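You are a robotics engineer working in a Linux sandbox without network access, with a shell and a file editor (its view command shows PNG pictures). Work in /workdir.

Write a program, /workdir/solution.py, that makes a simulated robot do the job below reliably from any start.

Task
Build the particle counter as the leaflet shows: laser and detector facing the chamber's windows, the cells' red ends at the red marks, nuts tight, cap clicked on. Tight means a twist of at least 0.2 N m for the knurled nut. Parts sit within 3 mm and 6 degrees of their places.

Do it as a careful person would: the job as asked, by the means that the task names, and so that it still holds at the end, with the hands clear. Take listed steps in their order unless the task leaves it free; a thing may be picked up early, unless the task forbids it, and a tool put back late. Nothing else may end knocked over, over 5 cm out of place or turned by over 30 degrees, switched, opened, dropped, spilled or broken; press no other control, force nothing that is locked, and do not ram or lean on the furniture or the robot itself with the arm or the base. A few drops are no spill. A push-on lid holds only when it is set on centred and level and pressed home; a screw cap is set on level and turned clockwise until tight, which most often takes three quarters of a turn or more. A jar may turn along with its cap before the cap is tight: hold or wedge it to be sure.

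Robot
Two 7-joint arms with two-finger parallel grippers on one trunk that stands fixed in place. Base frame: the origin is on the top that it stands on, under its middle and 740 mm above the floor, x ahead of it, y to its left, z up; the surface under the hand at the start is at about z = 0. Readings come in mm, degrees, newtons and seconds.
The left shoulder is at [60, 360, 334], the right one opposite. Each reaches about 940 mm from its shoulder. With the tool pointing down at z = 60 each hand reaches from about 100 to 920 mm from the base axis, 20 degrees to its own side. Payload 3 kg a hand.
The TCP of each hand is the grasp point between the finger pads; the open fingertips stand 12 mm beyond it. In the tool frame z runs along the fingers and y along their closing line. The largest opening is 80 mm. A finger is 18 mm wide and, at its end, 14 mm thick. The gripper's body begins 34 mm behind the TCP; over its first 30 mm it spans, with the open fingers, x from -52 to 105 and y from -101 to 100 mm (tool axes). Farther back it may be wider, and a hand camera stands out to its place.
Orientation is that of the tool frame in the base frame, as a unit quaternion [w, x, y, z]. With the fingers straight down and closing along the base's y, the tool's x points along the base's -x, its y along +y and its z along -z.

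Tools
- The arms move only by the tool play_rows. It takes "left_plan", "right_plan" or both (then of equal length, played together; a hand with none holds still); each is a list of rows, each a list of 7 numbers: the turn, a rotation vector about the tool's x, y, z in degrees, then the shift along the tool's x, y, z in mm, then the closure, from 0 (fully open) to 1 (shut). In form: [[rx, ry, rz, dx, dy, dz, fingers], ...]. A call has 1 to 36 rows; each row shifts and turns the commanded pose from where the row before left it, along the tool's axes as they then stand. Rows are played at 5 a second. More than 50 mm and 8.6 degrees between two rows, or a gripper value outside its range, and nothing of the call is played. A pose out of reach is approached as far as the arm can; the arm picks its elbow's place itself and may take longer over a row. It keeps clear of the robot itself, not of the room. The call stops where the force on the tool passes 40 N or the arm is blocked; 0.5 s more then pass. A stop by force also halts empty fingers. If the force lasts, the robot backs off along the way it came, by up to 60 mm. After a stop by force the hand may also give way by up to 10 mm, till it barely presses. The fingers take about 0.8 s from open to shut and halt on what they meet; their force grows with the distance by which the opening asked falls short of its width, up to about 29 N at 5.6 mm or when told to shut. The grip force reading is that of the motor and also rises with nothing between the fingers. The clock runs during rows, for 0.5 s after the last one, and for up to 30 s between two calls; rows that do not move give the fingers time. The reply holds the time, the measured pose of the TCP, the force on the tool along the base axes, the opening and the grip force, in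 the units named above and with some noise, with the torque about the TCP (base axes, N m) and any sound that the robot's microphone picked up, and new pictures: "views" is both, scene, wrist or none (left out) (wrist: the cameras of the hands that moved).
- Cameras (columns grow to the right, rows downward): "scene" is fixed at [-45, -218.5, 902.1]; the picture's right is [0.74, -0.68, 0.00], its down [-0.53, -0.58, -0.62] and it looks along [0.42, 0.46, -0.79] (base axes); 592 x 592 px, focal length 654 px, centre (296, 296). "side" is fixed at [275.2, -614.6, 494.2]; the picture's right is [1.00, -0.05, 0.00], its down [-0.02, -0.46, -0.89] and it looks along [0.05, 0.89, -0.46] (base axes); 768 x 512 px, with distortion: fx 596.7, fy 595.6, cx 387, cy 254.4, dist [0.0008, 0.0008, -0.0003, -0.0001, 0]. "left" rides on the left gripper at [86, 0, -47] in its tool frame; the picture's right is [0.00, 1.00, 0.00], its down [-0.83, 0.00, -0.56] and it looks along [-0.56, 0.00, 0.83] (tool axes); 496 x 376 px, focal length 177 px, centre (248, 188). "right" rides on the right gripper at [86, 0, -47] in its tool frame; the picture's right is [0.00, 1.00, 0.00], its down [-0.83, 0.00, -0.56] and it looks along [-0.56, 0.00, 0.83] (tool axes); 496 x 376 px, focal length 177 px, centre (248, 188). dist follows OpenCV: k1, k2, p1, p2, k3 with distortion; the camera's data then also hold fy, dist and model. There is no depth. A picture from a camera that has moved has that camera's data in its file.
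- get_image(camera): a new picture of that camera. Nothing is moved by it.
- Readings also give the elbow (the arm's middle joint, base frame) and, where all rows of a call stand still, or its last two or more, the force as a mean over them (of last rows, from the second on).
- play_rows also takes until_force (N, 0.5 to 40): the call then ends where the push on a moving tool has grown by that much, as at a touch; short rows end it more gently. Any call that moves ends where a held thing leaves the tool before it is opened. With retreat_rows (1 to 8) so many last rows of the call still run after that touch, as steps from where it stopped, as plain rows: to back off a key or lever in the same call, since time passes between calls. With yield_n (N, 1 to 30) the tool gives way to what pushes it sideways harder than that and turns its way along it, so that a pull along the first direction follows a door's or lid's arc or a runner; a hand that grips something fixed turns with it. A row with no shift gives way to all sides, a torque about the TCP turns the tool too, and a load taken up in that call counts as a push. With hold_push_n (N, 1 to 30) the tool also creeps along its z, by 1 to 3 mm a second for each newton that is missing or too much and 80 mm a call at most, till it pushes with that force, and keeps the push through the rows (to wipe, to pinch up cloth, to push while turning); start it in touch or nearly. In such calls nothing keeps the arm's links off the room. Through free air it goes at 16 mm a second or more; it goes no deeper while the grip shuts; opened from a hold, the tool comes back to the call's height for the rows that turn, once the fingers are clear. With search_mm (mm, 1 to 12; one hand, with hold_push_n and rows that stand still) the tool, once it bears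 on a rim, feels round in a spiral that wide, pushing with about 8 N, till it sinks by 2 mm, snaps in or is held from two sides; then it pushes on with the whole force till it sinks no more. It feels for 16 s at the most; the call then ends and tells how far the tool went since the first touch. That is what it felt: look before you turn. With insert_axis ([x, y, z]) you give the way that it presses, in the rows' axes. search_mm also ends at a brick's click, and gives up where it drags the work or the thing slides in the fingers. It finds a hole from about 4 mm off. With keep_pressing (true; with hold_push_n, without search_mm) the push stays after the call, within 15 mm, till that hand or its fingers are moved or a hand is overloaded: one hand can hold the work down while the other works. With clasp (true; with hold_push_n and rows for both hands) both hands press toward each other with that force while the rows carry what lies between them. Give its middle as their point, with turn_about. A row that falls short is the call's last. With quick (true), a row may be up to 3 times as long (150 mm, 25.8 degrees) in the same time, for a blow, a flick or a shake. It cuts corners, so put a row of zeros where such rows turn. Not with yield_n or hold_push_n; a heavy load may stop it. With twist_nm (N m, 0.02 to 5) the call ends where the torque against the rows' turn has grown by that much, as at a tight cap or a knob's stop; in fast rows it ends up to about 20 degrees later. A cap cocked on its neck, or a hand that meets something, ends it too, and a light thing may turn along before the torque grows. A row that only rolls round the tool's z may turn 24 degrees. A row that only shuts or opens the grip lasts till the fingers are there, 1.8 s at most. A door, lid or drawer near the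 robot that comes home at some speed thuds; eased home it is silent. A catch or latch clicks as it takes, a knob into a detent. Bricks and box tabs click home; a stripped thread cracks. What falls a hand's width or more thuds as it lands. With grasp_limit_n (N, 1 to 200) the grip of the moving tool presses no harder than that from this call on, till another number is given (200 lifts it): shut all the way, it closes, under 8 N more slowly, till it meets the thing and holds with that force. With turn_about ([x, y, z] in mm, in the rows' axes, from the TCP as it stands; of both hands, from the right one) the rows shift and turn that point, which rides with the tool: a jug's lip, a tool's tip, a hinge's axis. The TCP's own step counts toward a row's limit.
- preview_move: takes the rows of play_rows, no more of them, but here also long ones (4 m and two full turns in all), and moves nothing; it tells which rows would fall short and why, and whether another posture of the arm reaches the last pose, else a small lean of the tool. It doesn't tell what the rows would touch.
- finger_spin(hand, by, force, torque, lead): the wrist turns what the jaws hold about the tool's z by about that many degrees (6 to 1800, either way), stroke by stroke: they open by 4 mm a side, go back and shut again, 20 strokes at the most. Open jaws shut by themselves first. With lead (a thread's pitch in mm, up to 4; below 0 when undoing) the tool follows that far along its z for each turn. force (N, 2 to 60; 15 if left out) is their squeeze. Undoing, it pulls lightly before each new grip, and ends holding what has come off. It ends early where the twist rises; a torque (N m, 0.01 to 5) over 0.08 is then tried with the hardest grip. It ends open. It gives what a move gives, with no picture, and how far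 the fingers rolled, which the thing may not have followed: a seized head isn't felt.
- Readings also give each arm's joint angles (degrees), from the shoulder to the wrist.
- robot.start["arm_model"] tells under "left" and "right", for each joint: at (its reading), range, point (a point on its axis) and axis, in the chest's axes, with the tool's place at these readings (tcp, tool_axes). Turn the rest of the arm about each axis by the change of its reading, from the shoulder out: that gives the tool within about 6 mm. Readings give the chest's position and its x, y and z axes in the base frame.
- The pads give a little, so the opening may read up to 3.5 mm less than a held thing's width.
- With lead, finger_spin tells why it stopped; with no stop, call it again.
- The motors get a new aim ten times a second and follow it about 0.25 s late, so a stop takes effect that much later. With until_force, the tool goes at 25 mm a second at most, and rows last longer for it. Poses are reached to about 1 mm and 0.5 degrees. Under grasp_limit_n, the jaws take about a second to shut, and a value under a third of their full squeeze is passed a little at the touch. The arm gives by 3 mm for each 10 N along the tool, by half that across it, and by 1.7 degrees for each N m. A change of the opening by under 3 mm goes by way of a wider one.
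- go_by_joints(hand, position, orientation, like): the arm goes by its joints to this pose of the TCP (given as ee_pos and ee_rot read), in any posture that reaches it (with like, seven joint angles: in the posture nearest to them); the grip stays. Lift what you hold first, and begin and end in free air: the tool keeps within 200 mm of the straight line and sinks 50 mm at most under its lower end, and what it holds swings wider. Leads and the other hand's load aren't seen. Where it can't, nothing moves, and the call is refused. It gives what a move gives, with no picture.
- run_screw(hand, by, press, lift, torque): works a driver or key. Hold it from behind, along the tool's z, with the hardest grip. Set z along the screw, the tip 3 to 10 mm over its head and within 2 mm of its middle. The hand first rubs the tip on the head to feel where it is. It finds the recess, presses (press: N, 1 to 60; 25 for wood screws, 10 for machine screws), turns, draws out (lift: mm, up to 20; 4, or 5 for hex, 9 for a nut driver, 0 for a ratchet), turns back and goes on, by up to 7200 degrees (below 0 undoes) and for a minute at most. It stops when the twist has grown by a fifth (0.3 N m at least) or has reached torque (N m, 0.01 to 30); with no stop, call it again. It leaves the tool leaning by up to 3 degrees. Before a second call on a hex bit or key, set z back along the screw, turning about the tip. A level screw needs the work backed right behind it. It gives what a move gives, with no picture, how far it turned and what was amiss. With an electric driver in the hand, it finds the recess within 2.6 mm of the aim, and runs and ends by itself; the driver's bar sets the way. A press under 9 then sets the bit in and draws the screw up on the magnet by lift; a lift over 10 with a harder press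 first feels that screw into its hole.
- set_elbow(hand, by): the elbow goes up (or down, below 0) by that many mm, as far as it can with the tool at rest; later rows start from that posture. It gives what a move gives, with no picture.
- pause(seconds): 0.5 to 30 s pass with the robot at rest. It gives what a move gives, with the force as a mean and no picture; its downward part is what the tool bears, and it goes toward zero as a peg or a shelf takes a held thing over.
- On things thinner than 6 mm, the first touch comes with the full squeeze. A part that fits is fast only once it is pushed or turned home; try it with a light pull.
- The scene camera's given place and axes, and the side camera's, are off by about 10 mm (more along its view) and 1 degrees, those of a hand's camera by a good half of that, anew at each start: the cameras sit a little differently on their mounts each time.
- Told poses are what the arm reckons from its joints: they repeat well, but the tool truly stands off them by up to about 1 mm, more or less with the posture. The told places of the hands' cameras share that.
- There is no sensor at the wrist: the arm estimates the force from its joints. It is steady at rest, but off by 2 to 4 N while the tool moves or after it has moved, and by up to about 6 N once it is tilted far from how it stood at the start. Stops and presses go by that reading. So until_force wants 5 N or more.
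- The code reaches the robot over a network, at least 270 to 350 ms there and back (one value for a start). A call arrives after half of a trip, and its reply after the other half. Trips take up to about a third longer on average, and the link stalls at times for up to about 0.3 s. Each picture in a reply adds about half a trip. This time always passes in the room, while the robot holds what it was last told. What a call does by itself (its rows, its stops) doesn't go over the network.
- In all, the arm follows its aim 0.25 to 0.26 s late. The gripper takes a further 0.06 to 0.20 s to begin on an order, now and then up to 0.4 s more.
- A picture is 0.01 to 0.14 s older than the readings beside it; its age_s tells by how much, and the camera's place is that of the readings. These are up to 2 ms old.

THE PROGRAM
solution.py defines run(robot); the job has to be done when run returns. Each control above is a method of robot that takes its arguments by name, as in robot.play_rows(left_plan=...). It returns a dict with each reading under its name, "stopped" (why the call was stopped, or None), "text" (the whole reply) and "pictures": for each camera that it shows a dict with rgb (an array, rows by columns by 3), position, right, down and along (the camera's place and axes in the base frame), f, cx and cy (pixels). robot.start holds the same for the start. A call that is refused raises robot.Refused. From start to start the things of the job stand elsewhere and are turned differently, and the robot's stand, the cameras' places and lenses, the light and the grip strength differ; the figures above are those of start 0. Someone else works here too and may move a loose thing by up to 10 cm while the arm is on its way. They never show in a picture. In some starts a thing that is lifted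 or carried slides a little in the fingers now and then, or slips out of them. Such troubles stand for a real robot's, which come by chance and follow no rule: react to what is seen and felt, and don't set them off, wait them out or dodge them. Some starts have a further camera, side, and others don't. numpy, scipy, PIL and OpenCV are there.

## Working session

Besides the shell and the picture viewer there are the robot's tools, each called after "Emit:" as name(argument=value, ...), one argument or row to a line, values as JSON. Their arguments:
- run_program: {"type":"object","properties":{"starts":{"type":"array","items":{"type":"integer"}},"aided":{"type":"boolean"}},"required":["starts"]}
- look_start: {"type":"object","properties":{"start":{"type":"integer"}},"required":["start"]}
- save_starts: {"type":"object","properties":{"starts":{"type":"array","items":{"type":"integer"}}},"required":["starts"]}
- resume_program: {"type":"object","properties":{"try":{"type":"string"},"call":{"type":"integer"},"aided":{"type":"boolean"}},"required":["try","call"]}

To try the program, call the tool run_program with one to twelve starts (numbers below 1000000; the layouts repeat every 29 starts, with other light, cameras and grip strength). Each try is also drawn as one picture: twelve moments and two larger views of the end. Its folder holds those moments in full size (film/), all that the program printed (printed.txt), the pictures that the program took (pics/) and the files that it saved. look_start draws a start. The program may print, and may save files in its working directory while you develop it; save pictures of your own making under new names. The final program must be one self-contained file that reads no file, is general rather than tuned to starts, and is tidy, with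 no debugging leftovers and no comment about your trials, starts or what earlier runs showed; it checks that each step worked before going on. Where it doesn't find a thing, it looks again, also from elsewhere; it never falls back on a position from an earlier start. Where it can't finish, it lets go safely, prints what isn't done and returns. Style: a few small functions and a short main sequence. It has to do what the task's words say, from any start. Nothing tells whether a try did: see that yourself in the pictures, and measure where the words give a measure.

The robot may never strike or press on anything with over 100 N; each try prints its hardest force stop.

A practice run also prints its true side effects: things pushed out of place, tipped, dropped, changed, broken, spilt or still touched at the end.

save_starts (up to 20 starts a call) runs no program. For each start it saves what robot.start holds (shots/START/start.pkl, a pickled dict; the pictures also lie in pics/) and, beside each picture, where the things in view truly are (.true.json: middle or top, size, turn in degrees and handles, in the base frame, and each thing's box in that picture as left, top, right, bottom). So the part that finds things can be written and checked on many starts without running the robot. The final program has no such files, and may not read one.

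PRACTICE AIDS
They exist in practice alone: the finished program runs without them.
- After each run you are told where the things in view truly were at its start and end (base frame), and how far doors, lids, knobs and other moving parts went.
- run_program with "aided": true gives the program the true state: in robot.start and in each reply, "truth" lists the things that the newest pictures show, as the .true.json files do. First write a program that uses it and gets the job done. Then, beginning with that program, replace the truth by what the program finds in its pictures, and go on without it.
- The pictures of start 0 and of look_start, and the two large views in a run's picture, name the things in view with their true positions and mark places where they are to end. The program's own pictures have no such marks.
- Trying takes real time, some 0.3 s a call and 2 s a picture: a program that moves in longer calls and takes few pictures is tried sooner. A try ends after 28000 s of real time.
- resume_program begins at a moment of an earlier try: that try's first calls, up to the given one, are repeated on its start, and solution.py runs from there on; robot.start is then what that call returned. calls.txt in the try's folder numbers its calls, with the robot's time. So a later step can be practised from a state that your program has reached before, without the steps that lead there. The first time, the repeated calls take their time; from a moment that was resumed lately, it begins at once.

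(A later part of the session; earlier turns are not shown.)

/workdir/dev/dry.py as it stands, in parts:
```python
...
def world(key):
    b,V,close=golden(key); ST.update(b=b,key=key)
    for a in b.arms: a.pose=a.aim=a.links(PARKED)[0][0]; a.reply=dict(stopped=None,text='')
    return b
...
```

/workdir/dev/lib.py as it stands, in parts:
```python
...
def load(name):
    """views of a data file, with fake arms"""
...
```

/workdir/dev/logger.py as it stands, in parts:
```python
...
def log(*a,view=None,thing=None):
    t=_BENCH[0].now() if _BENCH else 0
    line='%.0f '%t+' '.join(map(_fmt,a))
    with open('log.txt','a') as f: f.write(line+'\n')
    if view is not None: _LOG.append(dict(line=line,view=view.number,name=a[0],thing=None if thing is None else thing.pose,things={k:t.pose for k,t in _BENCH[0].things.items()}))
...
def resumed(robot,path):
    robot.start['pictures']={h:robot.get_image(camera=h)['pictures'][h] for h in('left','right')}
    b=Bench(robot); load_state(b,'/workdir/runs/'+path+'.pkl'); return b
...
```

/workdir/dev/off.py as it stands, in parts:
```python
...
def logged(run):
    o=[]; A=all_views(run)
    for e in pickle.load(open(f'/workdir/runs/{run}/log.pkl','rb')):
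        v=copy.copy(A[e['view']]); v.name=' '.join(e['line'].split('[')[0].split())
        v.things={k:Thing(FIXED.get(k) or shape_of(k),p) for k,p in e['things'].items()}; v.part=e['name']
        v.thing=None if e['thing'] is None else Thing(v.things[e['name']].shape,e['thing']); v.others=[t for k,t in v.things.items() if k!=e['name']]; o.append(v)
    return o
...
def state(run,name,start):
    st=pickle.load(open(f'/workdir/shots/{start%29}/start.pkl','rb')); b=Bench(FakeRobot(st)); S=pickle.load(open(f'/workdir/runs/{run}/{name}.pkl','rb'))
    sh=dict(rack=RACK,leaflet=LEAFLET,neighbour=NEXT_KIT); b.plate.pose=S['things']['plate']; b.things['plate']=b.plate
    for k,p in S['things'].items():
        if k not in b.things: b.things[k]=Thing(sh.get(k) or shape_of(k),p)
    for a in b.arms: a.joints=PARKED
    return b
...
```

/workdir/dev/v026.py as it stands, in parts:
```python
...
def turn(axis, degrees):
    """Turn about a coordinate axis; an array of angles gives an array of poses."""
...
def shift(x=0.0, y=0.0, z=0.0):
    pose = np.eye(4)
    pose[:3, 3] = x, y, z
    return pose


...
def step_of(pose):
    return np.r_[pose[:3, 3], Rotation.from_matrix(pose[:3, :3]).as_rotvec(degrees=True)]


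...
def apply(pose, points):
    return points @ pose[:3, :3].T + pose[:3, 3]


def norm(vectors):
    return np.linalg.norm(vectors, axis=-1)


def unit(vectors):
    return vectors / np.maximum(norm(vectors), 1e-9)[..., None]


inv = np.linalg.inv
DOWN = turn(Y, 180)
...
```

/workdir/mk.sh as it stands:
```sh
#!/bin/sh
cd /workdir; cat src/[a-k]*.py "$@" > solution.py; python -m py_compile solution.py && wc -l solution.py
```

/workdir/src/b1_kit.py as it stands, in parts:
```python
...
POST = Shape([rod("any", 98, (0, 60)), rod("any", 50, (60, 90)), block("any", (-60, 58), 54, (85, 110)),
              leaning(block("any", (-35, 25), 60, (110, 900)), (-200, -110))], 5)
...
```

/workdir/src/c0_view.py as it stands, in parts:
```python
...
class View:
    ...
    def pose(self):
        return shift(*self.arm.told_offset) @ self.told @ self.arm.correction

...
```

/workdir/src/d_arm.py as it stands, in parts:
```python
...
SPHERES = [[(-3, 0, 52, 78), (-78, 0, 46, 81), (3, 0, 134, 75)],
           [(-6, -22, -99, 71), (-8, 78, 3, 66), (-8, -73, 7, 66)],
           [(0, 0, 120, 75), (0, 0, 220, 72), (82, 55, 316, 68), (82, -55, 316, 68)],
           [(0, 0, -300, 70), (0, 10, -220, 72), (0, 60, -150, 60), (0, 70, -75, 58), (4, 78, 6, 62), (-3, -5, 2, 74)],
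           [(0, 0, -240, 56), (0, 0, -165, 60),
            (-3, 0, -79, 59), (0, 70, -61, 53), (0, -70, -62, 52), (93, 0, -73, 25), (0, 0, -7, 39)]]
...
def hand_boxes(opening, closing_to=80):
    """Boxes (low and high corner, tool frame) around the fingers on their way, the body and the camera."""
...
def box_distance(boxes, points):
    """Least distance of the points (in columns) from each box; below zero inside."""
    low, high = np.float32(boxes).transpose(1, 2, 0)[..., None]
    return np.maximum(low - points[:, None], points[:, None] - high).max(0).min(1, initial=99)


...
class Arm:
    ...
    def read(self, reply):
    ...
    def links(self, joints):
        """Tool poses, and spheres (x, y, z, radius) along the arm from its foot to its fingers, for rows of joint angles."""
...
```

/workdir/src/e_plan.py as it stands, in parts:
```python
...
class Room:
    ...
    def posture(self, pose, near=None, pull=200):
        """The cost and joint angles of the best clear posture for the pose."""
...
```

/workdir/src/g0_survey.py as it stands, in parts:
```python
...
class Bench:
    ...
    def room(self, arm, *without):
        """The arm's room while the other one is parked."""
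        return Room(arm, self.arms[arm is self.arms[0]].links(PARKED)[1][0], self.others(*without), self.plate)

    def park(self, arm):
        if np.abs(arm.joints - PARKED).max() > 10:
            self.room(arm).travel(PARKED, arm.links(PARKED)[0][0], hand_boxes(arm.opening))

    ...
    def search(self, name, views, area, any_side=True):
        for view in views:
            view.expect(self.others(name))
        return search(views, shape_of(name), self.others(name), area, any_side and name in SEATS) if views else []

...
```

```bash
cd /workdir; cat > dev/t43.py <<'E'
__name__='x'; exec(open('/workdir/dev/dry.py').read())
b=state('029_start79','board',79); A={a.side:a for a in b.arms}
V=logged('029_start79')
for v in V:
    if v.part=='nut 1' and 'seen' in v.name:
        tool=v.pose@inv(v.arm.mount); print(v.name,tool[:3,3].round(),tool[:3,2].round(2),tool[:3,0].round(2))
        foot=np.array([[60+x,360-y*0,z,r] for x,y,z,r in SPHERES[0]])
        for dz in (0,-12,-23.5,-35,-55):
            T=shift(z=dz)@tool; S=np.array([[*apply(T,np.array(s[:3])),s[3]] for s in SPHERES[4]])
            D=norm(S[:,None,:3]-foot[None,:,:3])-S[:,None,3]-foot[None,:,3]
            print(dz,D.min().round(1),np.unravel_index(D.argmin(),D.shape), D[2:].min(1).round())
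E
python dev/t43.py; for r in runs/02*; do echo $r $(grep -c TROUBLE $r/log.txt) $(grep -c refused $r/swings.txt 2>/dev/null) $(tail -1 $r/log.txt | cut -c1-40); done 2>/dev/null | tail -22
```

```text
851 nut 1 seen 0.62 [135. 263.  76.] [-0.5   0.5  -0.71] [-0.5   0.5   0.71]
0 15.4 (np.int64(6), np.int64(0)) [44. 44. 59. 22. 15.]
-12 13.4 (np.int64(6), np.int64(0)) [45. 45. 60. 17. 13.]
-23.5 12.4 (np.int64(6), np.int64(0)) [46. 47. 62. 12. 12.]
-35 9.4 (np.int64(5), np.int64(2)) [49. 48. 60.  9. 12.]
-55 6.8 (np.int64(5), np.int64(2)) [47. 46. 57.  7. 15.]
950 nut 1 seen 0.68 [134. 264.  74.] [-0.35  0.61 -0.71] [-0.35  0.62  0.71]
0 14.2 (np.int64(6), np.int64(0)) [43. 56. 45. 20. 14.]
-12 12.2 (np.int64(6), np.int64(0)) [44. 57. 47. 15. 12.]
-23.5 10.9 (np.int64(5), np.int64(2)) [46. 59. 48. 11. 11.]
-35 7.9 (np.int64(5), np.int64(2)) [48. 59. 46.  8. 11.]
-55 5.5 (np.int64(5), np.int64(2)) [45. 57. 43.  5. 14.]
runs/026_start25 1 2 882 nut 1 plan left 0.01 0.47 0.38
runs/026_start27 0 0 254 chamber lifted None -0.10
runs/026_start6 1 12 1713 nut 2 DONE tighten
runs/026_start7 0 0 244 jet located [13.6] [374.6 438.4 7.8]
runs/027_start29 41
runs/027_start30 41
runs/027_start31 0
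runs/027_start32 19
runs/027_start33 14
runs/027_start34 0
runs/027_start35 0
runs/027_start36 0
runs/028_start44 0
runs/028_start48 0
runs/028_start49 0
runs/028_start53 0
runs/028_start55 0
runs/028_start59 0
runs/029_start66 4 13 1642 nut 2 DONE tighten
runs/029_start71 0 0 474 jet seen 0.77 [0.0 0.2 0.1 -0.2 -0.0
runs/029_start76 5 44 1199 cell 2 seen 0.65 [0.0 0.4 -0.0 -0.0
runs/029_start79 9 62 1415 nut 1 located [63.7 63.9] [133.5 26
```

```bash
cd /workdir; for r in runs/0[12]*; do if [ -f $r/log.txt ]; then echo $r $(grep -c TROUBLE $r/log.txt) $(tail -1 $r/log.txt | cut -c1-30); fi; done 2>/dev/null | sed 's/runs.//' | tail -32 | column -c 200; python - <<'E'
import pickle,re
R=pickle.load(open('runs/030_start79/prev.pkl','rb'))
for s,l,y,t,dt in R:
    if 'it does' in t and s=='right': print(l,y,re.search(r'turned by (\[.*?\])',t).group(1),end=' | ')
E
```

```text
-20 100 [17.0, 23.0, 7.0] | -20 120 [8.0, 28.0, 7.0] | -20 140 [19.0, 23.0, 0.0] | -20 160 [10.0, 28.0, 0.0] | 35 260 [24.0, 13.0, 12.0] | 35 280 [18.0, 21.0, 12.0] | 35 300 [10.0, 26.0, 12.0] | 35 320 [19.0, 23.0, 0.0] | 35 340 [10.0, 28.0, 0.0] | -35 80 [24.0, 13.0, 12.0] | -35 100 [9.0, 10.0, 6.0] | -35 120 [5.0, 13.0, 6.0] | -35 140 [0.0, 14.0, 6.0] | -35 160 [5.0, 14.0, 0.0] | 50 0 [13.0, 21.0, -16.0] | 50 260 [3.0, 19.0, 23.0] | 50 280 [9.0, 9.0, 8.0] | 50 300 [6.0, 11.0, 8.0] | 50 320 [2.0, 13.0, 8.0] | 50 340 [5.0, 14.0, 0.0] | -50 80 [2.0, 9.0, 11.0] | -50 180 [13.0, 21.0, -16.0] | bash: column: command not found
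```

```bash
cd /workdir; for r in runs/0[12]*; do if [ -f $r/log.txt ]; then echo $r $(grep -c TROUBLE $r/log.txt) $(tail -1 $r/log.txt | cut -c1-26); fi; done 2>/dev/null | sed 's/runs.//' | tail -30 | paste - - -; python - <<'E'
import pickle
st=pickle.load(open('shots/0/start.pkl','rb')); print(st.keys()); print({k:(v if k!='range' else '') for k,v in st['arm_model']['left'].items()})
E
```

```text
016_start0 3 1283 board seen 0.49 [-0.1	017_start9 0 > stopped (left hand	018_start13 2 1087 cap TROUBLE the cap w
018_start2 0 352 capsule located 0.33 [	018_start5 2 622 blue lens TROUBLE the	018_start9 2 958 jet TROUBLE the jet wa
019_start9 1 1051 DONE board	020_start9 0 1124 nut 1 after	021_start9 0 1077 nut 1 after
022_start9 0 1394 nut 1 after	023_start9 0 1506 stroke 0.30 5.50 ang	024_start15 0 > stopped (right han
024_start19 0 > stopped (right han	025_start9 1 1751 cell 2 plan left 0.36	026_start11 3 839 green lens plan left 0
026_start12 5 > stopped (left hand	026_start14 0 > stopped (left hand	026_start16 2 1665 cell 1 seen 0.80 [-0.
026_start18 2 346 white lens no plan	026_start21 1 453 chamber no plan	026_start22 0 560 jet no plan
026_start23 0 800 capsule DONE install	026_start25 1 882 nut 1 plan left 0.01 0	026_start27 0 254 chamber lifted None -0
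026_start6 1 1713 nut 2 DONE tighten	026_start7 0 244 jet located [13.6] [37	029_start66 4 1642 nut 2 DONE tighten
029_start71 0 474 jet seen 0.77 [0.0 0.2	029_start76 5 1199 cell 2 seen 0.65 [0.0	029_start79 9 1415 nut 1 located [63.7 6
dict_keys(['stopped', 'text', 't', 'left_ee_pos', 'left_ee_rot', 'left_wrist_force', 'left_torque', 'left_grip_width', 'left_grip_force', 'left_joint angles', 'left_elbow', 'right_ee_pos', 'right_ee_rot', 'right_wrist_force', 'right_torque', 'right_grip_width', 'right_grip_force', 'right_joint angles', 'right_elbow', 'chest position', 'chest axes', 'pictures', 'arm_model'])
{'at': [-27.59, -43.63, 0.93, 156.89, 0.8, 66.57, -27.23], 'range': '', 'point': [[60.0, 360.0, 0.0], [60.0, 360.0, 0.0], [-133.3, 259.0, 228.8], [-79.7, 285.5, 285.7], [263.5, 460.7, 209.8], [263.5, 460.7, 209.8], [342.1, 501.0, 103.1]], 'axis': [[0.0, 0.0, -1.0], [-0.4631, 0.8863, 0.0], [0.6116, 0.3196, -0.7238], [-0.4527, 0.8916, 0.0112], [-0.8172, -0.4198, 0.3949], [-0.4576, 0.8891, -0.0017], [-0.0035, 0.0002, 1.0]], 'slides': [False, False, False, False, False, False, False], 'tcp': [342.5, 500.9, 3.1], 'tool_axes': [[-1.0, 0.0, -0.0035], [0.0, 1.0, -0.0002], [0.0035, -0.0002, -1.0]]}
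```

```bash
cd /workdir; cat > dev/main2.py <<'E'
def run(robot):
    b=resumed(robot,'029_start79/board')
    for a in b.arms: b.park(a)
    R=[]; rnd=np.random.default_rng(1)
    for k in range(2000):
        a=b.arms[k%2]; s=np.sign(a.shoulder[Y]); c=[(60,360),(60,-360),(0,0)][rnd.integers(3)]
        az=rnd.uniform(-80,80); z=rnd.choice([12,20,40,70,130])
        T=turn(Z,rnd.uniform(0,360))@turn(Y,rnd.choice([0,15,25,35,45,-15,-25]))@DOWN
        p0=shift(*c,z)@turn(Z,az)@shift(250)@turn(Z,-az)@T; p1=shift(*c,z)@turn(Z,az)@shift(30)@turn(Z,-az)@T
        if b.room(a).posture(p0,a.joints)[0]>4: continue
        cl=float(rnd.choice([0,.6]))
        rows=[step_of(inv(a.pose)@p0),step_of(inv(p0)@p1)]
        plan=[[*map(float,s[3:]),*map(float,s[:3]),cl] for s in rows]
        try: t=robot.preview_move(**{a.side+'_plan':plan})['text']
        except robot.Refused as e: t='REF '+str(e)
        R.append((a.side,c,p0,p1,cl,t,a.offset))
        if len(R)>=500: break
    pickle.dump(R,open('prev.pkl','wb'))
E
./mk.sh dev/logger.py dev/main2.py
```

```text
1856 solution.py
```

Emit:
resume_program(
  try="029_start79",
  call=362,
)

```text
start 79: the program ran to its end; ended at 983 s after 503 calls; force stops 0; side effects: none; picture: runs/031_start79/film.png
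truly, at the start (base frame, mm): focusing lens middle [421.0, 668.0, 31.0], turned -86.0 degrees; aperture plate middle [425.0, 614.0, 31.0], turned -86.0 degrees; shaping lens middle [429.0, 561.0, 31.0], turned -86.0 degrees; beam stop middle [419.0, 695.0, 31.0], turned -86.0 degrees; collecting lens middle [427.0, 587.0, 31.0], turned -86.0 degrees; detector plate middle [423.0, 641.0, 31.0], turned -86.0 degrees; laser module middle [574.0, 627.0, 18.0], turned 10.0 degrees; scattering chamber middle [282.0, 728.0, 23.0], turned -126.0 degrees; sheath sleeve middle [137.0, 592.0, 12.0], turned -105.0 degrees; sample jet middle [473.0, 298.0, 20.0], turned 119.0 degrees; exhaust capsule middle [381.0, 263.0, 36.0], turned 41.0 degrees; air pump middle [480.0, 411.0, 22.0], turned 41.0 degrees; battery cell middle [65.0, 148.0, 9.0], turned 7.0 degrees; battery cell middle [332.0, 41.0, 16.0], turned 111.0 degrees; spacer sleeve middle [497.0, 134.0, 7.0], turned 96.0 degrees; spacer sleeve middle [483.0, 192.0, 7.0], turned 176.0 degrees
truly, at the end (base frame, mm): focusing lens middle [420.0, 428.0, 29.0], turned -90.0 degrees; aperture plate middle [420.0, 406.0, 29.0], turned -90.0 degrees; shaping lens middle [420.0, 384.0, 29.0], turned -90.0 degrees; beam stop middle [420.0, 294.0, 29.0], turned -90.0 degrees; collecting lens middle [420.0, 268.0, 29.0], turned -90.0 degrees; detector plate middle [420.0, 238.0, 29.0], turned -90.0 degrees; laser module middle [420.0, 464.0, 26.0], turned -90.0 degrees; scattering chamber middle [420.0, 339.0, 31.0], turned 90.0 degrees; sheath sleeve middle [420.0, 339.0, 54.0], turned -165.0 degrees; sample jet middle [420.0, 339.0, 71.0], turned 119.0 degrees; exhaust capsule middle [326.0, 348.0, 36.0], turned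 26.0 degrees; air pump middle [327.0, 390.0, 30.0], turned -90.0 degrees; battery cell middle [345.0, 456.0, 17.0], turned -90.0 degrees; battery cell middle [309.0, 458.0, 17.0], turned -90.0 degrees; spacer sleeve middle [327.0, 222.0, 15.0], turned 110.0 degrees; display board middle [326.0, 260.0, 29.0], turned -90.0 degrees
```

```bash
cd /workdir; cat > dev/t44.py <<'E'
__name__='x'; exec(open('/workdir/dev/dry.py').read())
import re
R=pickle.load(open('/workdir/runs/031_start79/prev.pkl','rb'))
b=state('029_start79','board',79); A={a.side:a for a in b.arms}
S=[]
c=collections.Counter(re.sub(r'[-\d.]+','#',r[5]).split(';')[0][5:] for r in R); print(c.most_common(8))
for side,cc,p0,p1,cl,t,off in R:
    m=re.search(r'short: row 2 \(row 2: the arm would meet ([^;]*); short by ([\d.]+) mm and ([\d.]+) deg',t)
    if not m or float(m[3])>1: continue
    d=float(m[2]); T=shift(*(unit((p0-p1)[:3,3])*d-off))@p1; S.append((side,cc,T,cl,m[1]))
pickle.dump(S,open('/tmp/bound.pkl','wb')); print(len(S))
D=collections.defaultdict(list)
for side,cc,T,cl,what in S:
    H=np.array([[*apply(T,np.array(s[:3])*(1,A[side].signs[0],1)),s[3]] for s in SPHERES[4]])
    if cc==(0,0):
        P=apply(inv(T),POST.points).T; g=box_distance(hand_boxes(80*(1-cl)),P); D['post',what,int(g.argmin())].append(g.min()); continue
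    foot=np.array([[cc[0]+x,cc[1]+y,z,r] for x,y,z,r in SPHERES[0]])
    G=norm(H[:,None,:3]-foot[None,:,:3])-H[:,None,3]-foot[None,:,3]; i,j=np.unravel_index(G.argmin(),G.shape)
    D['own' if (cc[1]>0)==(side=='left') else 'other',int(i),int(j),cl if i==6 else 0].append(G.min())
for k in sorted(D,key=str): print(k,np.sort(D[k]).round().astype(int).tolist())
E
python dev/t44.py | cut -c1-250
```

```text
[(" hand would fall short: row # (row #: the arm would meet the robot's body", 149), ("hand would fall short: row # (row #: the arm would meet the robot's body", 142), ("hand would fall short: row #, # (row #: the arm would meet the robot's body", 44
319
('other', 0, 2, 0) [11, 12]
('other', 1, 2, 0) [9, 10]
('other', 2, 0, 0) [24, 31]
('other', 2, 2, 0) [19, 21, 23, 28, 29, 30, 38]
('other', 3, 0, 0) [-3, 1, 5, 6, 6, 6, 7, 8, 8, 8, 9, 9, 9, 10, 11, 12, 13, 14, 15, 16, 17, 19, 22, 38]
('other', 3, 2, 0) [-14, -13, -13, -13, -12, -8, 0, 1, 2, 3, 4, 4, 4, 5, 5, 5, 6, 7, 7, 8, 9, 9, 9, 9, 9, 10, 12, 12, 12, 13, 14, 15, 16, 16, 26]
('other', 4, 0, 0) [10, 10, 11, 14, 19, 19, 26, 28, 30, 45]
('other', 4, 2, 0) [-1, 7, 12, 12, 27, 31, 45, 58]
('other', 5, 0, 0) [17, 19, 24, 26]
('other', 5, 2, 0) [-2, 14, 16, 16, 17, 17, 18, 18, 19, 19, 20, 20, 21, 21, 22, 22, 23, 23, 23, 23, 23, 24, 24, 26, 28, 34, 42, 54, 84]
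('other', 6, 0, 0.0) [22]
('other', 6, 2, 0.0) [3, 10, 10]
('other', 6, 2, 0.6) [8]
('own', 3, 0, 0) [4, 7, 9, 9, 9, 11, 14, 23, 27]
('own', 3, 2, 0) [5, 11, 11, 33, 35, 45, 61, 65]
('own', 4, 0, 0) [2, 5, 5, 7, 7, 9]
('own', 4, 1, 0) [3]
('own', 4, 2, 0) [10, 38, 56, 76]
('own', 5, 2, 0) [12, 12, 13, 13, 13, 13, 14, 17, 19, 19, 20, 20, 20, 20, 21, 21, 23, 23, 23, 24, 24, 25, 26, 32, 56]
('own', 6, 0, 0.0) [29]
('post', "the robot's body", 0) [-5, 4, 4, 6]
('post', "the robot's body", 10) [-6, -5, -5, -4, -4, -3, -3, -2, 0, 3, 17]
('post', "the robot's body", 6) [-14, -14, -13, -13, -13, -13, -12, -11, -11, -11, -10, -9, -8, -8, -6, -2, -1, 10, 34]
('post', "the robot's body", 7) [-32, -32, -32, -32, -32, -32, -31, -31, -31, -31, -30, -30, -30, -30, -29, -28, -27, -27, -27, -22, -22, -21, -21, -20, -20, -19, -19, -19, -18, -18, -18, -18, -18, -17, -17, -16, -15, -15, -15, -14, -13, -13, -12, -1
('post', "the robot's body", 8) [-17, -17, -10, -10, -4, 42, 55]
('post', "the robot's body", 9) [-16, -15, -14, -14, -14, -14, -13, -13, -13, -13, -13, -11, -11, -11, -10, -10, -10, -9, -9, -9, -9, -8, -7, -6, 0, 3, 3]
```

```bash
cd /workdir; cat > dev/t45.py <<'E'
import pickle,numpy as np
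from scipy.optimize import least_squares
np.set_printoptions(suppress=True,linewidth=200,precision=0)
S=[s for s in pickle.load(open('/tmp/bound.pkl','rb')) if s[1]!=(0,0)]
T=np.array([s[2] for s in S]); T[:,:2,3]-=np.array([s[1] for s in S]); own=np.array([(s[1][1]>0)==(s[0]=='left') for s in S]); cl=np.array([s[3] for s in S])
H0=np.array([(0, 0, -240, 56), (0, 0, -165, 60),(-3, 0, -79, 59), (0, 70, -61, 53), (0, -70, -62, 52), (93, 0, -73, 25), (0, 0, -7, 39)],float)
F0=np.array([(-3, 0, 52, 78), (-78, 0, 46, 81), (3, 0, 134, 75)],float)
def gaps(H,F):
    P=np.einsum('nij,kj->nki',T[:,:3,:3],H[:,:3])+T[:,None,:3,3]
    return np.linalg.norm(P[:,:,None]-F[None,None,:,:3],axis=-1)-H[None,:,None,3]-F[None,None,:,3]
def fit(H0,F0,sub,m=12):
    x0=np.r_[H0.ravel(),F0.ravel()]
    def un(x): return x[:H0.size].reshape(-1,4),x[H0.size:].reshape(-1,4)
    x=x0
    for k,sc in ((5,8),(2,4),(.5,2),(.2,1)):
        def res(x):
            g=gaps(*un(x)).reshape(len(T),-1); mn=g.min(1); r=mn-k*np.log(np.exp(-(g-mn[:,None])/k).sum(1))*.3-m
            return np.r_[np.where(r>0,np.sqrt(np.log1p((r/sc)**2)),r/sc/np.sqrt(1+np.abs(r/sc)))[sub],(x-x0)/40]
        x=least_squares(res,x,max_nfev=60).x
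    return un(x)
rnd=np.random.default_rng(0); best=[]
for name,H,F in [('same',H0,F0),('+f',H0,np.r_[F0,[(0,0,200,68)]]),
   ('+f+h',np.r_[H0,[(0,45,-20,25),(0,-45,-20,25),(-35,0,-60,30),(90,0,-55,20)]],np.r_[F0,[(0,0,200,68),(0,0,90,74)]]),
   ('+f+h2',np.r_[H0,[(0,75,-110,45),(0,-75,-110,45),(0,45,-20,25),(0,-45,-20,25)]],np.r_[F0,[(0,0,200,68),(0,0,10,70)]])]:
    H,F=fit(H,F,np.ones(len(T),bool)); g=gaps(H,F); r=g.min((1,2))-12
    print(name,np.percentile(r,[0,5,10,25,50,75,90,95]).round(1).tolist(),(np.abs(r)<1.5).mean()); 
    cnt=np.bincount(g.min(2).argmin(1),minlength=len(H)); print([(*h.round().astype(int).tolist(),int(c)) for h,c in zip(H,cnt)]); print(F.round().astype(int).tolist(),np.bincount(g.min(1).argmin(1)))
E
python dev/t45.py
```

```text
same [-14.4, -6.8, -4.9, -0.8, 0.6, 6.5, 20.2, 41.6] 0.3626373626373626
[(-17, -5, -246, 64, 2), (-2, -1, -165, 62, 1), (-14, -4, -57, 57, 15), (0, 75, -66, 44, 41), (-1, -79, -58, 42, 48), (89, -1, -66, 34, 64), (15, 5, -23, 43, 11)]
[[1, 3, 36, 79], [-78, 0, 46, 81], [-1, -4, 108, 78]] [ 29   0 153]
+f [-14.7, -7.9, -5.3, -0.8, 0.4, 5.2, 18.3, 32.2] 0.4010989010989011
[(7, -2, -238, 48, 0), (-2, 2, -160, 60, 6), (-16, -6, -58, 50, 12), (1, 74, -65, 41, 44), (0, -78, -56, 38, 48), (90, -1, -66, 30, 69), (-3, -15, -4, 31, 3)]
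[[-2, 3, 47, 83], [-78, 0, 46, 81], [-1, -4, 106, 83], [75, 11, 207, 10]] [ 27   0 139  16]
+f+h [-14.5, -7.4, -5.2, -0.8, 0.3, 4.0, 15.7, 31.6] 0.42857142857142855
[(8, -5, -236, 47, 1), (0, 0, -166, 60, 4), (3, 9, -78, 62, 3), (-2, 73, -68, 40, 40), (-2, -79, -58, 36, 46), (110, 22, -60, 4, 24), (2, 2, -10, 32, 1), (9, 29, 4, 22, 8), (5, -30, -7, 28, 6), (-25, -3, -61, 40, 9), (101, -8, -61, 17, 40)]
[[20, -10, 48, 64], [-78, 0, 46, 81], [6, -1, 108, 78], [71, 10, 209, 15], [-2, 0, 95, 84]] [24  0 90 17 51]
+f+h2 [-14.1, -6.6, -4.1, -0.9, 0.4, 4.3, 16.3, 28.1] 0.4065934065934066
[(5, -5, -238, 49, 1), (-3, -7, -181, 61, 4), (-17, -5, -56, 55, 13), (-2, 78, -53, 39, 24), (-1, -78, -58, 44, 42), (85, 0, -69, 39, 71), (2, 0, -9, 34, 0), (-2, 86, -92, 31, 17), (-9, -92, -131, 30, 4), (-1, 44, -21, 24, 0), (-4, -39, 25, 19, 6)]
[[0, 3, 49, 75], [-78, -1, 46, 80], [0, -4, 108, 76], [71, 5, 211, 6], [-2, -24, -7, 74]] [ 22   0 141  14   5]
```

```bash
cd /workdir; cat > dev/main2.py <<'E'
def run(robot):
    b=resumed(robot,'029_start79/board')
    for a in b.arms: b.park(a)
    R=[]; a=b.arms[1]; c=(60,360); az=-52
    for z in (12,40,75):
      for lean in (0,15,30,45,60):
        for yaw in ((0,30,60,90,150,180,210,270,330) if lean==0 else (0,25,50,-25,180,205,230,155)):
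            # yaw 0: the camera is toward the foot and above; yaw 180: the camera is away from it and below
            T=turn(Z,yaw)@turn(Y,lean if abs(yaw)<100 or lean==0 else -lean)@DOWN
            if lean==60 and yaw>100: continue
            at=lambda r:shift(*c,z)@turn(Z,az)@shift(r)@T
            rs=np.arange(250,100,-5); P=[a.pose]+[shift(*a.offset)@at(r) for r in rs]
            plan=[[*map(float,s[3:]),*map(float,s[:3]),.5] for s in (step_of(inv(p)@q) for p,q in zip(P,P[1:]))]
            try: t=robot.preview_move(**{a.side+'_plan':plan})['text']
            except robot.Refused as e: t='REF '+str(e)
            R.append((z,lean,yaw,at(250),t))
    pickle.dump(R,open('prev.pkl','wb'))
E
./mk.sh dev/logger.py dev/main2.py
```

```text
1855 solution.py
```

Emit:
resume_program(
  try="029_start79",
  call=362,
)

```text
start 79: the program ran to its end; ended at 850 s after 114 calls; force stops 0; side effects: none; picture: runs/032_start79/film.png
truly, at the start (base frame, mm): focusing lens middle [421.0, 668.0, 31.0], turned -86.0 degrees; aperture plate middle [425.0, 614.0, 31.0], turned -86.0 degrees; shaping lens middle [429.0, 561.0, 31.0], turned -86.0 degrees; beam stop middle [419.0, 695.0, 31.0], turned -86.0 degrees; collecting lens middle [427.0, 587.0, 31.0], turned -86.0 degrees; detector plate middle [423.0, 641.0, 31.0], turned -86.0 degrees; laser module middle [574.0, 627.0, 18.0], turned 10.0 degrees; scattering chamber middle [282.0, 728.0, 23.0], turned -126.0 degrees; sheath sleeve middle [137.0, 592.0, 12.0], turned -105.0 degrees; sample jet middle [473.0, 298.0, 20.0], turned 119.0 degrees; exhaust capsule middle [381.0, 263.0, 36.0], turned 41.0 degrees; air pump middle [480.0, 411.0, 22.0], turned 41.0 degrees; battery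 cell middle [65.0, 148.0, 9.0], turned 7.0 degrees; battery cell middle [332.0, 41.0, 16.0], turned 111.0 degrees; spacer sleeve middle [497.0, 134.0, 7.0], turned 96.0 degrees; spacer sleeve middle [483.0, 192.0, 7.0], turned 176.0 degrees
truly, at the end (base frame, mm): focusing lens middle [420.0, 428.0, 29.0], turned -90.0 degrees; aperture plate middle [420.0, 406.0, 29.0], turned -90.0 degrees; shaping lens middle [420.0, 384.0, 29.0], turned -90.0 degrees; beam stop middle [420.0, 294.0, 29.0], turned -90.0 degrees; collecting lens middle [420.0, 268.0, 29.0], turned -90.0 degrees; detector plate middle [420.0, 238.0, 29.0], turned -90.0 degrees; laser module middle [420.0, 464.0, 26.0], turned -90.0 degrees; scattering chamber middle [420.0, 339.0, 31.0], turned 90.0 degrees; sheath sleeve middle [420.0, 339.0, 54.0], turned -165.0 degrees; sample jet middle [420.0, 339.0, 71.0], turned 119.0 degrees; exhaust capsule middle [326.0, 348.0, 36.0], turned 26.0 degrees; air pump middle [327.0, 390.0, 30.0], turned -90.0 degrees; battery cell middle [345.0, 456.0, 17.0], turned -90.0 degrees; battery cell middle [309.0, 458.0, 17.0], turned -90.0 degrees; spacer sleeve middle [327.0, 222.0, 15.0], turned 110.0 degrees; display board middle [326.0, 260.0, 29.0], turned -90.0 degrees
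```

```bash
cd /workdir; cat > dev/t46.py <<'E'
__name__='x'; exec(open('/workdir/dev/dry.py').read())
import re
R=pickle.load(open('/workdir/runs/032_start79/prev.pkl','rb')); print(R[0][4][:400]); S=[]
foot=np.array([[60+x,360+y,z,r] for x,y,z,r in SPHERES[0]]); last=None
for z,lean,yaw,T,t in R:
    if (z,lean)!=last: print('\nz',z,'lean',lean,end=': '); last=z,lean
    m=re.search(r'\(row (\d+): ([^;]*); short by ([\d.]+) mm and ([\d.]+) deg',t)
    if not m: print(yaw,'free',end=' | '); continue
    k=int(m[1]); r=250-5*(k-1)+float(m[3]); P=shift(*(turn(Z,-52)[:3,0]*(r-250)))@T
    H=np.array([[*apply(P,np.array(s[:3])*(1,-1,1)),s[3]] for s in SPHERES[4]]); G=norm(H[:,None,:3]-foot[None,:,:3])-H[:,None,3]-foot[None,:,3]
    if k>1 and 'meet' in m[2]: S.append(('right',(60,360),P,.5,''))
    print('%d:%s%.0f(%.0f,%d)'%(yaw,'' if 'body' in m[2] else 'o' if 'other' in m[2] else 'j',r if k>1 else -1,G.min(),G.min(1).argmin()),end=' ')
pickle.dump(S,open('/tmp/bound2.pkl','wb'))
E
python dev/t46.py
```

```text
right hand would fall short: row 9, 10, 11, 12, 13, 14, 15, 16, 17, 18, 19, 20, 21, 22, 23, 24, 25, 26, 27, 28, 29, 30 (row 9: the arm would meet the robot's body; short by 4.0 mm and 0.0 degrees; no clear posture reaches the last pose from here)

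z 12 lean 0: 0:214(24,5) 30:195(26,5) 60:191(9,4) 90:209(13,4) 150:156(8,4) 180:157(24,2) 210:157(10,3) 270:-1(298,3) 330:247(75,5) 
z 12 lean 15: 0:192(22,5) 25:186(27,5) 50:160(4,4) -25:185(25,5) 180:142(29,2) 205:147(22,3) 230:161(4,3) 155:147(21,4) 
z 12 lean 30: 0:164(19,5) 25:163(24,5) 50:147(6,4) -25:162(22,5) 180:126(19,6) 205:131(22,3) 230:147(4,3) 155:o134(24,4) 
z 12 lean 45: 0:136(20,5) 25:139(25,5) 50:135(8,4) -25:139(24,5) 180:108(3,6) 205:114(8,6) 230:135(6,3) 155:115(9,6) 
z 12 lean 60: 0:109(5,6) 25:114(10,6) 50:121(7,4) -25:114(10,6) 
z 40 lean 0: 0:215(22,5) 30:195(25,5) 60:191(9,4) 90:209(14,4) 150:156(12,4) 180:157(19,2) 210:157(10,3) 270:-1(292,3) 330:-1(80,5) 
z 40 lean 15: 0:o192(19,5) 25:186(24,5) 50:160(5,4) -25:185(22,5) 180:142(25,2) 205:147(23,3) 230:161(5,3) 155:147(26,4) 
z 40 lean 30: 0:164(19,5) 25:162(23,5) 50:147(9,4) -25:o169(29,5) 180:o135(23,6) 205:131(19,6) 230:147(8,3) 155:132(20,6) 
z 40 lean 45: 0:136(22,5) 25:139(27,5) 50:138(14,4) -25:139(27,5) 180:117(7,6) 205:128(18,6) 230:138(12,3) 155:129(19,6) 
z 40 lean 60: 0:118(9,6) 25:128(19,6) 50:137(20,4) -25:129(20,6) 
z 75 lean 0: 0:214(20,5) 30:195(24,5) 60:191(6,4) 90:207(8,4) 150:o156(8,4) 180:o157(19,2) 210:157(6,3) 270:-1(284,3) 330:-1(85,5) 
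z 75 lean 15: 0:184(17,5) 25:181(25,5) 50:160(0,4) -25:o180(22,5) 180:142(25,2) 205:147(18,3) 230:o161(-0,3) 155:147(22,4) 
z 75 lean 30: 0:o127(-4,5) 25:o127(1,5) 50:147(3,4) -25:128(1,5) 180:o126(18,6) 205:o140(27,3) 230:o147(1,3) 155:o131(22,6) 
z 75 lean 45: 0:117(10,6) 25:128(20,6) 50:138(8,4) -25:129(21,6) 180:117(10,6) 205:128(20,6) 230:138(7,3) 155:129(21,6) 
z 75 lean 60: 0:118(12,6) 25:128(21,6) 50:137(19,4) -25:129(22,6) 
```

```bash
cd /workdir; cat > dev/t47.py <<'E'
__name__='x'; exec(open('/workdir/dev/dry.py').read())
R=pickle.load(open('/tmp/sw.pkl','rb')); b=world('21_21'); A={a.side:a for a in b.arms}
B=hand_boxes(80)
def bd(boxes,P):
    d=np.maximum(boxes[:,None,0]-P[None],P[None]-boxes[:,None,1]); return np.where((d<0).all(-1),d.max(-1),norm(d.clip(0,None)))
for r in R:
    a=A[r['side']]; line=np.linspace(r['J'][0],r['J'][1],15); T,sp=a.links(line); G=[]
    for t,s in zip(T,sp):
        P=apply(inv(t),s[:14,:3]); G.append((bd(B,P)-s[:14,3]).min(0))
    G=np.array(G); r['G']=G
S=[r for r in R if r['own']>30 and r['oth']>30 and r['d']<130 and r['sink']<30]
for nm,sl in (('fore',slice(10,14)),('upper',slice(6,10))):
    edges=[-50,-10,0,10,20,30,40,60,999]
    print(nm,[(e,sum(not r['ok'] for r in S if e<=r['G'][:,sl].min()<e2),sum(1 for r in S if e<=r['G'][:,sl].min()<e2)) for e,e2 in zip(edges,edges[1:])])
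seen=set()
for r in sorted(S,key=lambda r:r['J'][1][5]):
    if min(r['J'][:2,5])<18 and (k:=tuple((r['J'][1]/4).round())+(r['ok'],)) not in seen:
        seen.add(k); print('o' if r['ok'] else 'X',r['side'][0],r['J'][0,4:].round().astype(int),r['J'][1].round().astype(int),r['G'][:,10:].min().round(),r['G'][-1,10:].min().round(),round(r['len']),round(r['dev']))
E
python dev/t47.py | cut -c1-140
```

```text
fore [(-50, 0, 0), (-10, 0, 0), (0, 0, 1), (10, 0, 0), (20, 0, 6), (30, 0, 7), (40, 4, 157), (60, 33, 520)]
upper [(-50, 0, 0), (-10, 0, 0), (0, 0, 0), (10, 0, 0), (20, 0, 0), (30, 0, 0), (40, 0, 0), (60, 37, 691)]
o l [138 -22  41] [  5  20  30 139 157 -31   5] 66.0 66.0 36 0
o l [157 -31   5] [  6  24  40 150 154 -31  23] 66.0 70.0 18 1
o l [143 -31   6] [ 16  21  44 156 146 -31  16] 66.0 69.0 19 1
o l [140 -20  31] [ -1  18  50 152 144 -30   5] 66.0 66.0 26 2
o l [-139  -21 -161] [  48   14  -80  151 -149  -29 -149] 74.0 74.0 30 3
o l [-144  -26   61] [  51   21  -59  148 -138  -27   95] 70.0 70.0 34 3
X l [-74  15 -70] [ -21   16   -6  148 -146  -27 -149] 73.0 75.0 79 79
o l [-129  -17 -128] [ -21   16   -6  148 -146  -27 -149] 75.0 75.0 21 0
o l [-44  58 -37] [  45   19  -52  147 -145  -26  -23] 58.0 66.0 100 0
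o l [-53  50  58] [  44   18  -51  147 -146  -26   63] 78.0 78.0 92 2
o l [-135  -28   92] [  44   18  -51  147 -146  -26  -97] 66.0 74.0 188 2
o l [   8   40 -181] [  -3   15   84  158  144  -25 -165] 73.0 73.0 135 6
o l [-42  29 -80] [ -74  -13  -12  162 -145  -24  -87] 70.0 72.0 103 1
X l [-49  32 -64] [  19   17  -51  152 -141  -22 -157] 70.0 78.0 93 93
o l [ -94    5 -111] [  19   17  -51  152 -141  -22 -157] 78.0 78.0 47 3
o r [  22   45 -160] [  -4    4  -12  162 -141  -21 -133] 83.0 83.0 162 0
o l [134  -9  32] [ 22  17  46 162 141 -20  29] 82.0 82.0 12 1
o l [-109   -6 -110] [ -26   11   -5  150 -128  -17 -130] 86.0 86.0 19 2
o r [ 145  -31 -197] [  24   -6   19  145   98  -15 -175] 63.0 78.0 47 3
o l [122   3  22] [ 10  10  54 164 135 -10  29] 90.0 90.0 13 2
X r [ 145  -31 -197] [  42   15   23  142  107   -8 -150] 63.0 91.0 46 46
X r [ 145  -31 -197] [  42   16   20  140  107   -7 -152] 63.0 91.0 44 44
o l [-74  15 -70] [ -26    7   -7  151 -110   -6 -110] 73.0 87.0 39 4
X l [ 126  -14 -159] [-26  -6  45 155 103  -2 -92] 80.0 80.0 67 67
o r [  97  -15 -174] [  15  -16   23  144   84   -2 -160] 78.0 92.0 14 1
o l [ -13   41 -134] [  34   15  -40  158  -17   -2 -125] 94.0 94.0 42 3
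o l [ 126  -14 -159] [ -42  -15   50  158  107   -1 -139] 84.0 96.0 20 2
X r [  97  -15 -174] [  36    4   13  136   70    2 -135] 78.0 97.0 39 39
o l [96 28  6] [  6   4  58 164 122   3  22] 96.0 96.0 26 2
o l [-49  32 -64] [  -4   -6  -27  155  -95    5 -111] 70.0 90.0 46 3
X r [ 145  -31 -197] [  39    3   19  136  109    6 -174] 63.0 91.0 38 38
X r [ 145  -31 -197] [  35    3   19  136  109    6 -197] 63.0 80.0 38 38
X r [ 145  -31 -197] [  26    3   19  136  109    6 -147] 63.0 100.0 49 49
o r [-67  12  86] [ 60  17  13 134 -56  10  65] 80.0 92.0 20 2
X l [ 126  -14 -159] [-11 -10  40 155  80  10 -25] 74.0 76.0 134 134
o r [-66  12  85] [ 58  17  15 134 -56  10  65] 81.0 92.0 20 1
o r [-66  12  85] [ 59  17  14 134 -56  10  65] 81.0 92.0 20 0
o r [-132   14 -103] [  13   50   56  115 -123   10 -105] 85.0 87.0 9 1
o r [-15  32 -17] [ 19   6   8 164  -4  10 -29] 75.0 75.0 21 4
o r [  0   8 -38] [ 47  37  30 120   3  11 -53] 74.0 74.0 14 2
o r [ -8  11 -27] [ 15   5  12 164  -4  11 -59] 74.0 74.0 32 2
o r [-56  11  65] [ 75  20   7 134 -66  11  85] 81.0 81.0 20 1
o r [-67  12  86] [ 54  18  19 134 -59  11  67] 80.0 91.0 19 1
X r [  97  -15 -174] [   3  -26   29  142   70   12 -147] 78.0 102.0 28 28
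o r [  82   -1 -159] [   3  -26   29  142   70   12 -147] 93.0 102.0 13 3
o l [  4  24 -57] [ 27   3   8 164  -2  12 -53] 73.0 74.0 12 2
X l [ 126  -14 -159] [-28 -10  34 140  94  13 -98] 82.0 82.0 61 61
X l [ 126  -14 -159] [ -44  -28   50  162   88   13 -120] 84.0 95.0 39 39
o l [ 106    0 -138] [ -44  -28   50  162   88   13 -120] 95.0 95.0 18 1
o l [-5 28 16] [ -1   3  -7 164   2  13   5] 94.0 94.0 30 2
o l [-20  30  61] [ 60  29 -17 129 -11  14  57] 94.0 97.0 17 0
o l [  2  21 -59] [ 13  11   0 155   0  14  29] 72.0 103.0 88 2
o l [-2 56  9] [-32  -2  -9 154 -74  14 -70] 70.0 74.0 79 0
o r [ -8  49 -53] [  36    8    9  158   -5   14 -115] 62.0 93.0 67 4
o r [-133   14 -103] [  13   60   56  113 -131   15 -105] 85.0 86.0 2 2
o l [30 32 91] [ -1  16  18 146  36  15  79] 71.0 84.0 33 3
o r [-55  10  64] [ 59  23  17 128 -32  16  17] 93.0 101.0 48 0
o l [  1  32 -84] [ 14   7   5 157  -2  16 -25] 69.0 76.0 59 2
o l [  1  38 -41] [ 13   7   6 157  -2  16 -39] 67.0 73.0 22 4
o r [-56  11  65] [ 57  24  19 128 -32  16  17] 93.0 101.0 48 0
o l [-1 20 37] [ 61  -1 -22 162  40  16  85] 79.0 79.0 48 29
o l [ 2 28 83] [ 16   1 -13 163   0  16   3] 77.0 94.0 80 10
o r [  1  11 -51] [ 42  31  36 121   0  16 -49] 74.0 74.0 6 1
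o l [  0  43 -57] [ 36   4   9 160  -2  16 -43] 66.0 73.0 27 1
o l [   1   20 -116] [-32   1  28 163  -1  16 -93] 78.0 78.0 30 20
X r [ 145  -31 -197] [  48   16   19  132   68   16 -104] 63.0 85.0 93 93
o r [-21  34  67] [ 64  20 -15 136 -22  16  71] 88.0 89.0 21 1
o l [   3   22 -123] [-19   1  12 163   0  17 -97] 81.0 81.0 26 7
o l [  7  27 -84] [-14   1  24 162  -1  17 -79] 71.0 73.0 11 7
o l [ -2  27 -99] [   5    1  -16  162    0   17 -101] 78.0 83.0 10 9
o r [ -1  45 -35] [ 32  26  19 127   6  17 -47] 66.0 73.0 54 0
o l [ 55  44 -85] [ 44  12  -1 145  42  17  93] 64.0 75.0 178 1
X r [ 145  -31 -197] [  49   18   15  129   68   17 -108] 63.0 88.0 89 89
o l [  3  27 -78] [  9   2   5 161  -1  17 -75] 70.0 73.0 10 4
o l [19 48 59] [ 38  11  10 152  -7  17 -15] 82.0 82.0 74 1
o l [   2   31 -125] [ 12   3   7 160  -1  18 -71] 73.0 73.0 54 8
o l [ 2 54  1] [  8  10   0 153   0  18   9] 97.0 98.0 37 0
o l [ 11  24 -48] [ 55  51  14  90   1  18 -29] 72.0 75.0 19 0
X r [  97  -15 -174] [ 45  14  10 127  44  18 -96] 78.0 79.0 79 79
o r [-55  10  64] [ 59  20  21 131  -8  19 -15] 83.0 83.0 79 1
o l [40 16 86] [  2   1  33 160  -3  20 -63] 72.0 73.0 149 26
o l [-93  -1  52] [ -8 -39  41 160 -61  21  57] 95.0 97.0 32 1
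o l [ -2  18 -70] [ -26    8   -5  150    2   21 -119] 73.0 95.0 49 1
o l [  0  16 -94] [ -27   10   -7  148    3   22 -123] 79.0 97.0 29 4
o l [-11  13  57] [ 60  41  -3 104 -14  23  41] 97.0 104.0 25 1
o r [-31  17   3] [  38   22   34  129  -28   23 -167] 73.0 102.0 170 0
o l [   0   17 -101] [ -27   12  -10  145    5   23 -127] 83.0 100.0 26 1
o l [ 0 18  8] [  2  -7   2 163   0  24   3] 96.0 96.0 17 4
o l [ -22   -1 -123] [  10  -13  -18  158  -30   24 -121] 93.0 96.0 27 1
o l [ -1  17 -97] [ -33   13   -7  142    4   24 -129] 80.0 101.0 32 1
o r [  0  16 -48] [ 33  32  38 115   2  25 -57] 72.0 72.0 9 1
o l [ 139  -26 -159] [ 29  14   1 140   1  27  29] 74.0 107.0 188 1
o l [  0  18 -29] [ 46  40  24  92  -9  28 -21] 75.0 78.0 11 0
o l [ 3 13  4] [ 31   9  10 141  -3  30  -1] 93.0 95.0 30 1
o l [ -3  17 -38] [ 12 -11   8 159   3  32  17] 73.0 106.0 55 0
o l [ 0 14 29] [ 27   7  14 141  -3  32  -1] 95.0 95.0 30 3
o l [36 15 79] [ 12 -18   7 162  30  33  91] 70.0 70.0 33 1
o l [ -1  17 -75] [ -31    8  -12  139    3   33 -131] 73.0 102.0 56 2
o l [ -7  18 -14] [  4  -2  23 148   1  34 -43] 68.0 68.0 33 18
X l [ 126  -14 -159] [ 19 -18  29 156  35  34 109] 69.0 69.0 268 268
o l [ -2  16 -25] [ 14 -14   6 156   3  38 -29] 71.0 71.0 23 2
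o l [ 70  15 101] [ 19  -7  -5 149  -2  38  15] 73.0 106.0 86 3
X r [  97  -15 -174] [ -22  -46   41  140   43   39 -119] 78.0 91.0 55 55
o r [  67   11 -144] [ -22  -46   41  140   43   39 -119] 91.0 91.0 28 4
X l [ 126  -14 -159] [-15 -18  17 126  63  39 -37] 67.0 67.0 122 122
X l [ 126  -14 -159] [-46 -54  49 170  50  40 -81] 65.0 65.0 78 78
o l [  88   12 -120] [-46 -54  49 170  50  40 -81] 65.0 65.0 39 5
o l [140 -25 -58] [  54  -15   18  166    8   40 -181] 67.0 96.0 132 1
o r [  -8   15 -113] [  28   42   40   98  -22   40 -127] 91.0 98.0 60 0
o l [ -1  17 -79] [  8 -21   3 160   2  42 -81] 65.0 65.0 25 0
X r [ 145  -31 -197] [  35   -8   13  120   72   44 -197] 63.0 80.0 76 76
X r [ 145  -31 -197] [ 18  -8  13 120  72  44 -98] 63.0 70.0 98 98
o r [-110   12  -41] [ 74  -7 -20 126 -73  48 -61] 64.0 64.0 37 2
o l [ -3  16 -42] [  28   42   36   98  -31   50 -185] 71.0 92.0 143 1
o l [ 0 16  4] [ -30    7   -5  129   18   52 -127] 66.0 95.0 130 2
X r [  97  -15 -174] [ 63  33   3 109 -10  52 -17] 65.0 78.0 157 157
o r [ 0 -5 10] [ 51  31  20  99 -13  53 -43] 59.0 59.0 58 1
o l [41 17 94] [ 24 -26  -6 120  -8  54  80] 65.0 65.0 49 1
o l [-144  -26  -98] [ -1 -16   1 163 -44  58 -37] 58.0 58.0 100 0
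X r [ 145  -31 -197] [ 61  17  13 114  -9  64 -11] 62.0 82.0 186 186
X r [ 145  -31 -197] [ 62  21   5 108  -8  65 -19] 60.0 71.0 178 178
o r [ 23  12 -75] [ 58  44  21  73 -16  66 -21] 63.0 68.0 75 2
```

```bash
cd /workdir; cat > dev/t48.py <<'E'
__name__='x'; exec(open('/workdir/dev/dry.py').read())
R=pickle.load(open('/tmp/sw.pkl','rb')); b=world('21_21'); A={a.side:a for a in b.arms}
B=hand_boxes(60)
def bd(boxes,P):
    d=np.maximum(boxes[:,None,0]-P[None],P[None]-boxes[:,None,1]); return np.where((d<0).all(-1),d.max(-1),norm(d.clip(0,None)))
zs=np.arange(30,400,10.)
for r in R:
    a=A[r['side']]; line=np.linspace(r['J'][0],r['J'][1],25); T,sp=a.links(line); G=[]
    for t in T:
        G.append(np.min([bd(B,apply(inv(t),np.c_[0*zs+60,0*zs+y,zs])).min(0) for y in (360,-360)],0))
    G=np.array(G); r['G']=G; r['lo']=G[:,zs<=110].min(); r['hi']=G[:,zs>190].min(); r['loend']=G[-1,zs<=110].min(); r['lo0']=G[0,zs<=110].min()
S=[r for r in R if r['d']<160 and r['sink']<40]
for nm in ('lo','hi'):
    edges=[0,90,100,105,110,115,120,130,140,160,999]
    print(nm,[(e,sum(not r['ok'] for r in S if e<=r[nm]<e2),sum(1 for r in S if e<=r[nm]<e2)) for e,e2 in zip(edges,edges[1:])])
seen=set()
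for r in S:
    if not r['ok'] and r['lo']>108 and (k:=tuple((r['J'][0]/4).round())) not in seen:
        seen.add(k); print(r['side'][0],r['J'][0].round().astype(int),r['J'][1].round().astype(int),'lo %.0f %.0f %.0f hi %.0f own %.0f oth %.0f d %.0f'%(r['lo0'],r['lo'],r['loend'],r['hi'],r['own'],r['oth'],r['d']),r['P'][0].round(),r['P'][-1].round())
E
python dev/t48.py | cut -c1-200
```

```text
lo [(0, 26, 26), (90, 15, 18), (100, 5, 8), (105, 17, 24), (110, 1, 6), (115, 2, 20), (120, 0, 39), (130, 0, 19), (140, 21, 37), (160, 18, 689)]
hi [(0, 17, 20), (90, 0, 8), (100, 12, 17), (105, 17, 33), (110, 11, 56), (115, 0, 16), (120, 9, 33), (130, 0, 19), (140, 21, 43), (160, 18, 641)]
l [  -7  -36   99  162 -125  -25   48] [ -8 -39  41 160 -61  21  57] lo 110 110 352 hi 113 own 21 oth 223 d 132 [ 59. 147.  74.] [447. 165. 325.]
l [-26 -28  -3 158 -49  32 -64] [  19   17  -51  152 -141  -22 -157] lo 368 164 164 hi 161 own 74 oth 452 d 99 [422. 592. 312.] [309. 457.  80.]
l [-32  -2  -9 154 -74  15 -70] [ -21   16   -6  148 -146  -27 -149] lo 338 168 168 hi 168 own 74 oth 509 d 65 [416. 622. 166.] [327. 394.  89.]
l [ -30    7   -4  151 -109   -6 -110] [ -21   16   -6  148 -146  -27 -149] lo 308 168 168 hi 168 own 74 oth 519 d 19 [433. 490. 118.] [327. 394.  89.]
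l [ 29 -30 -19 161 -79  37 -78] [ -10   39   72  124  -68   94 -203] lo 365 365 399 hi 253 own 89 oth 208 d 68 [474. 315. 292.] [419.  37. 176.]
r [  87   16  -39  162 -146  -24  -21] [  96  -72  -68  164  -54   89 -135] lo 109 109 255 hi 122 own 16 oth 261 d 157 [ 121. -221.   73.] [ 271. -221.  203.]
l [ -41   -1   50  155  126  -14 -159] [-15 -18  17 126  63  39 -37] lo 246 246 579 hi 212 own 115 oth 447 d 84 [404. 420. 150.] [629. 278. 523.]
l [   0  -12   -4  152   11   63 -161] [ 70  12 -34 163 -79  60  -9] lo 304 174 174 hi 174 own 48 oth 373 d 41 [387. 356. 193.] [364. 335.  95.]
r [  46   17   36  159  139  -26 -167] [  14  -23   53  163   94   19 -137] lo 116 116 281 hi 124 own 26 oth 203 d 32 [ 155. -199.   71.] [281. -32. 199.]
r [  35   14   26  151  145  -31 -197] [ 62  21   5 108  -8  65 -19] lo 151 151 253 hi 150 own 62 oth 81 d 88 [ 245. -199.  101.] [309. 161. 200.]
r [  27   -6   16  145   97  -15 -174] [ 63  33   3 109 -10  52 -17] lo 377 212 212 hi 196 own 210 oth 79 d 118 [ 496. -144.  278.] [309. 161.  80.]
```

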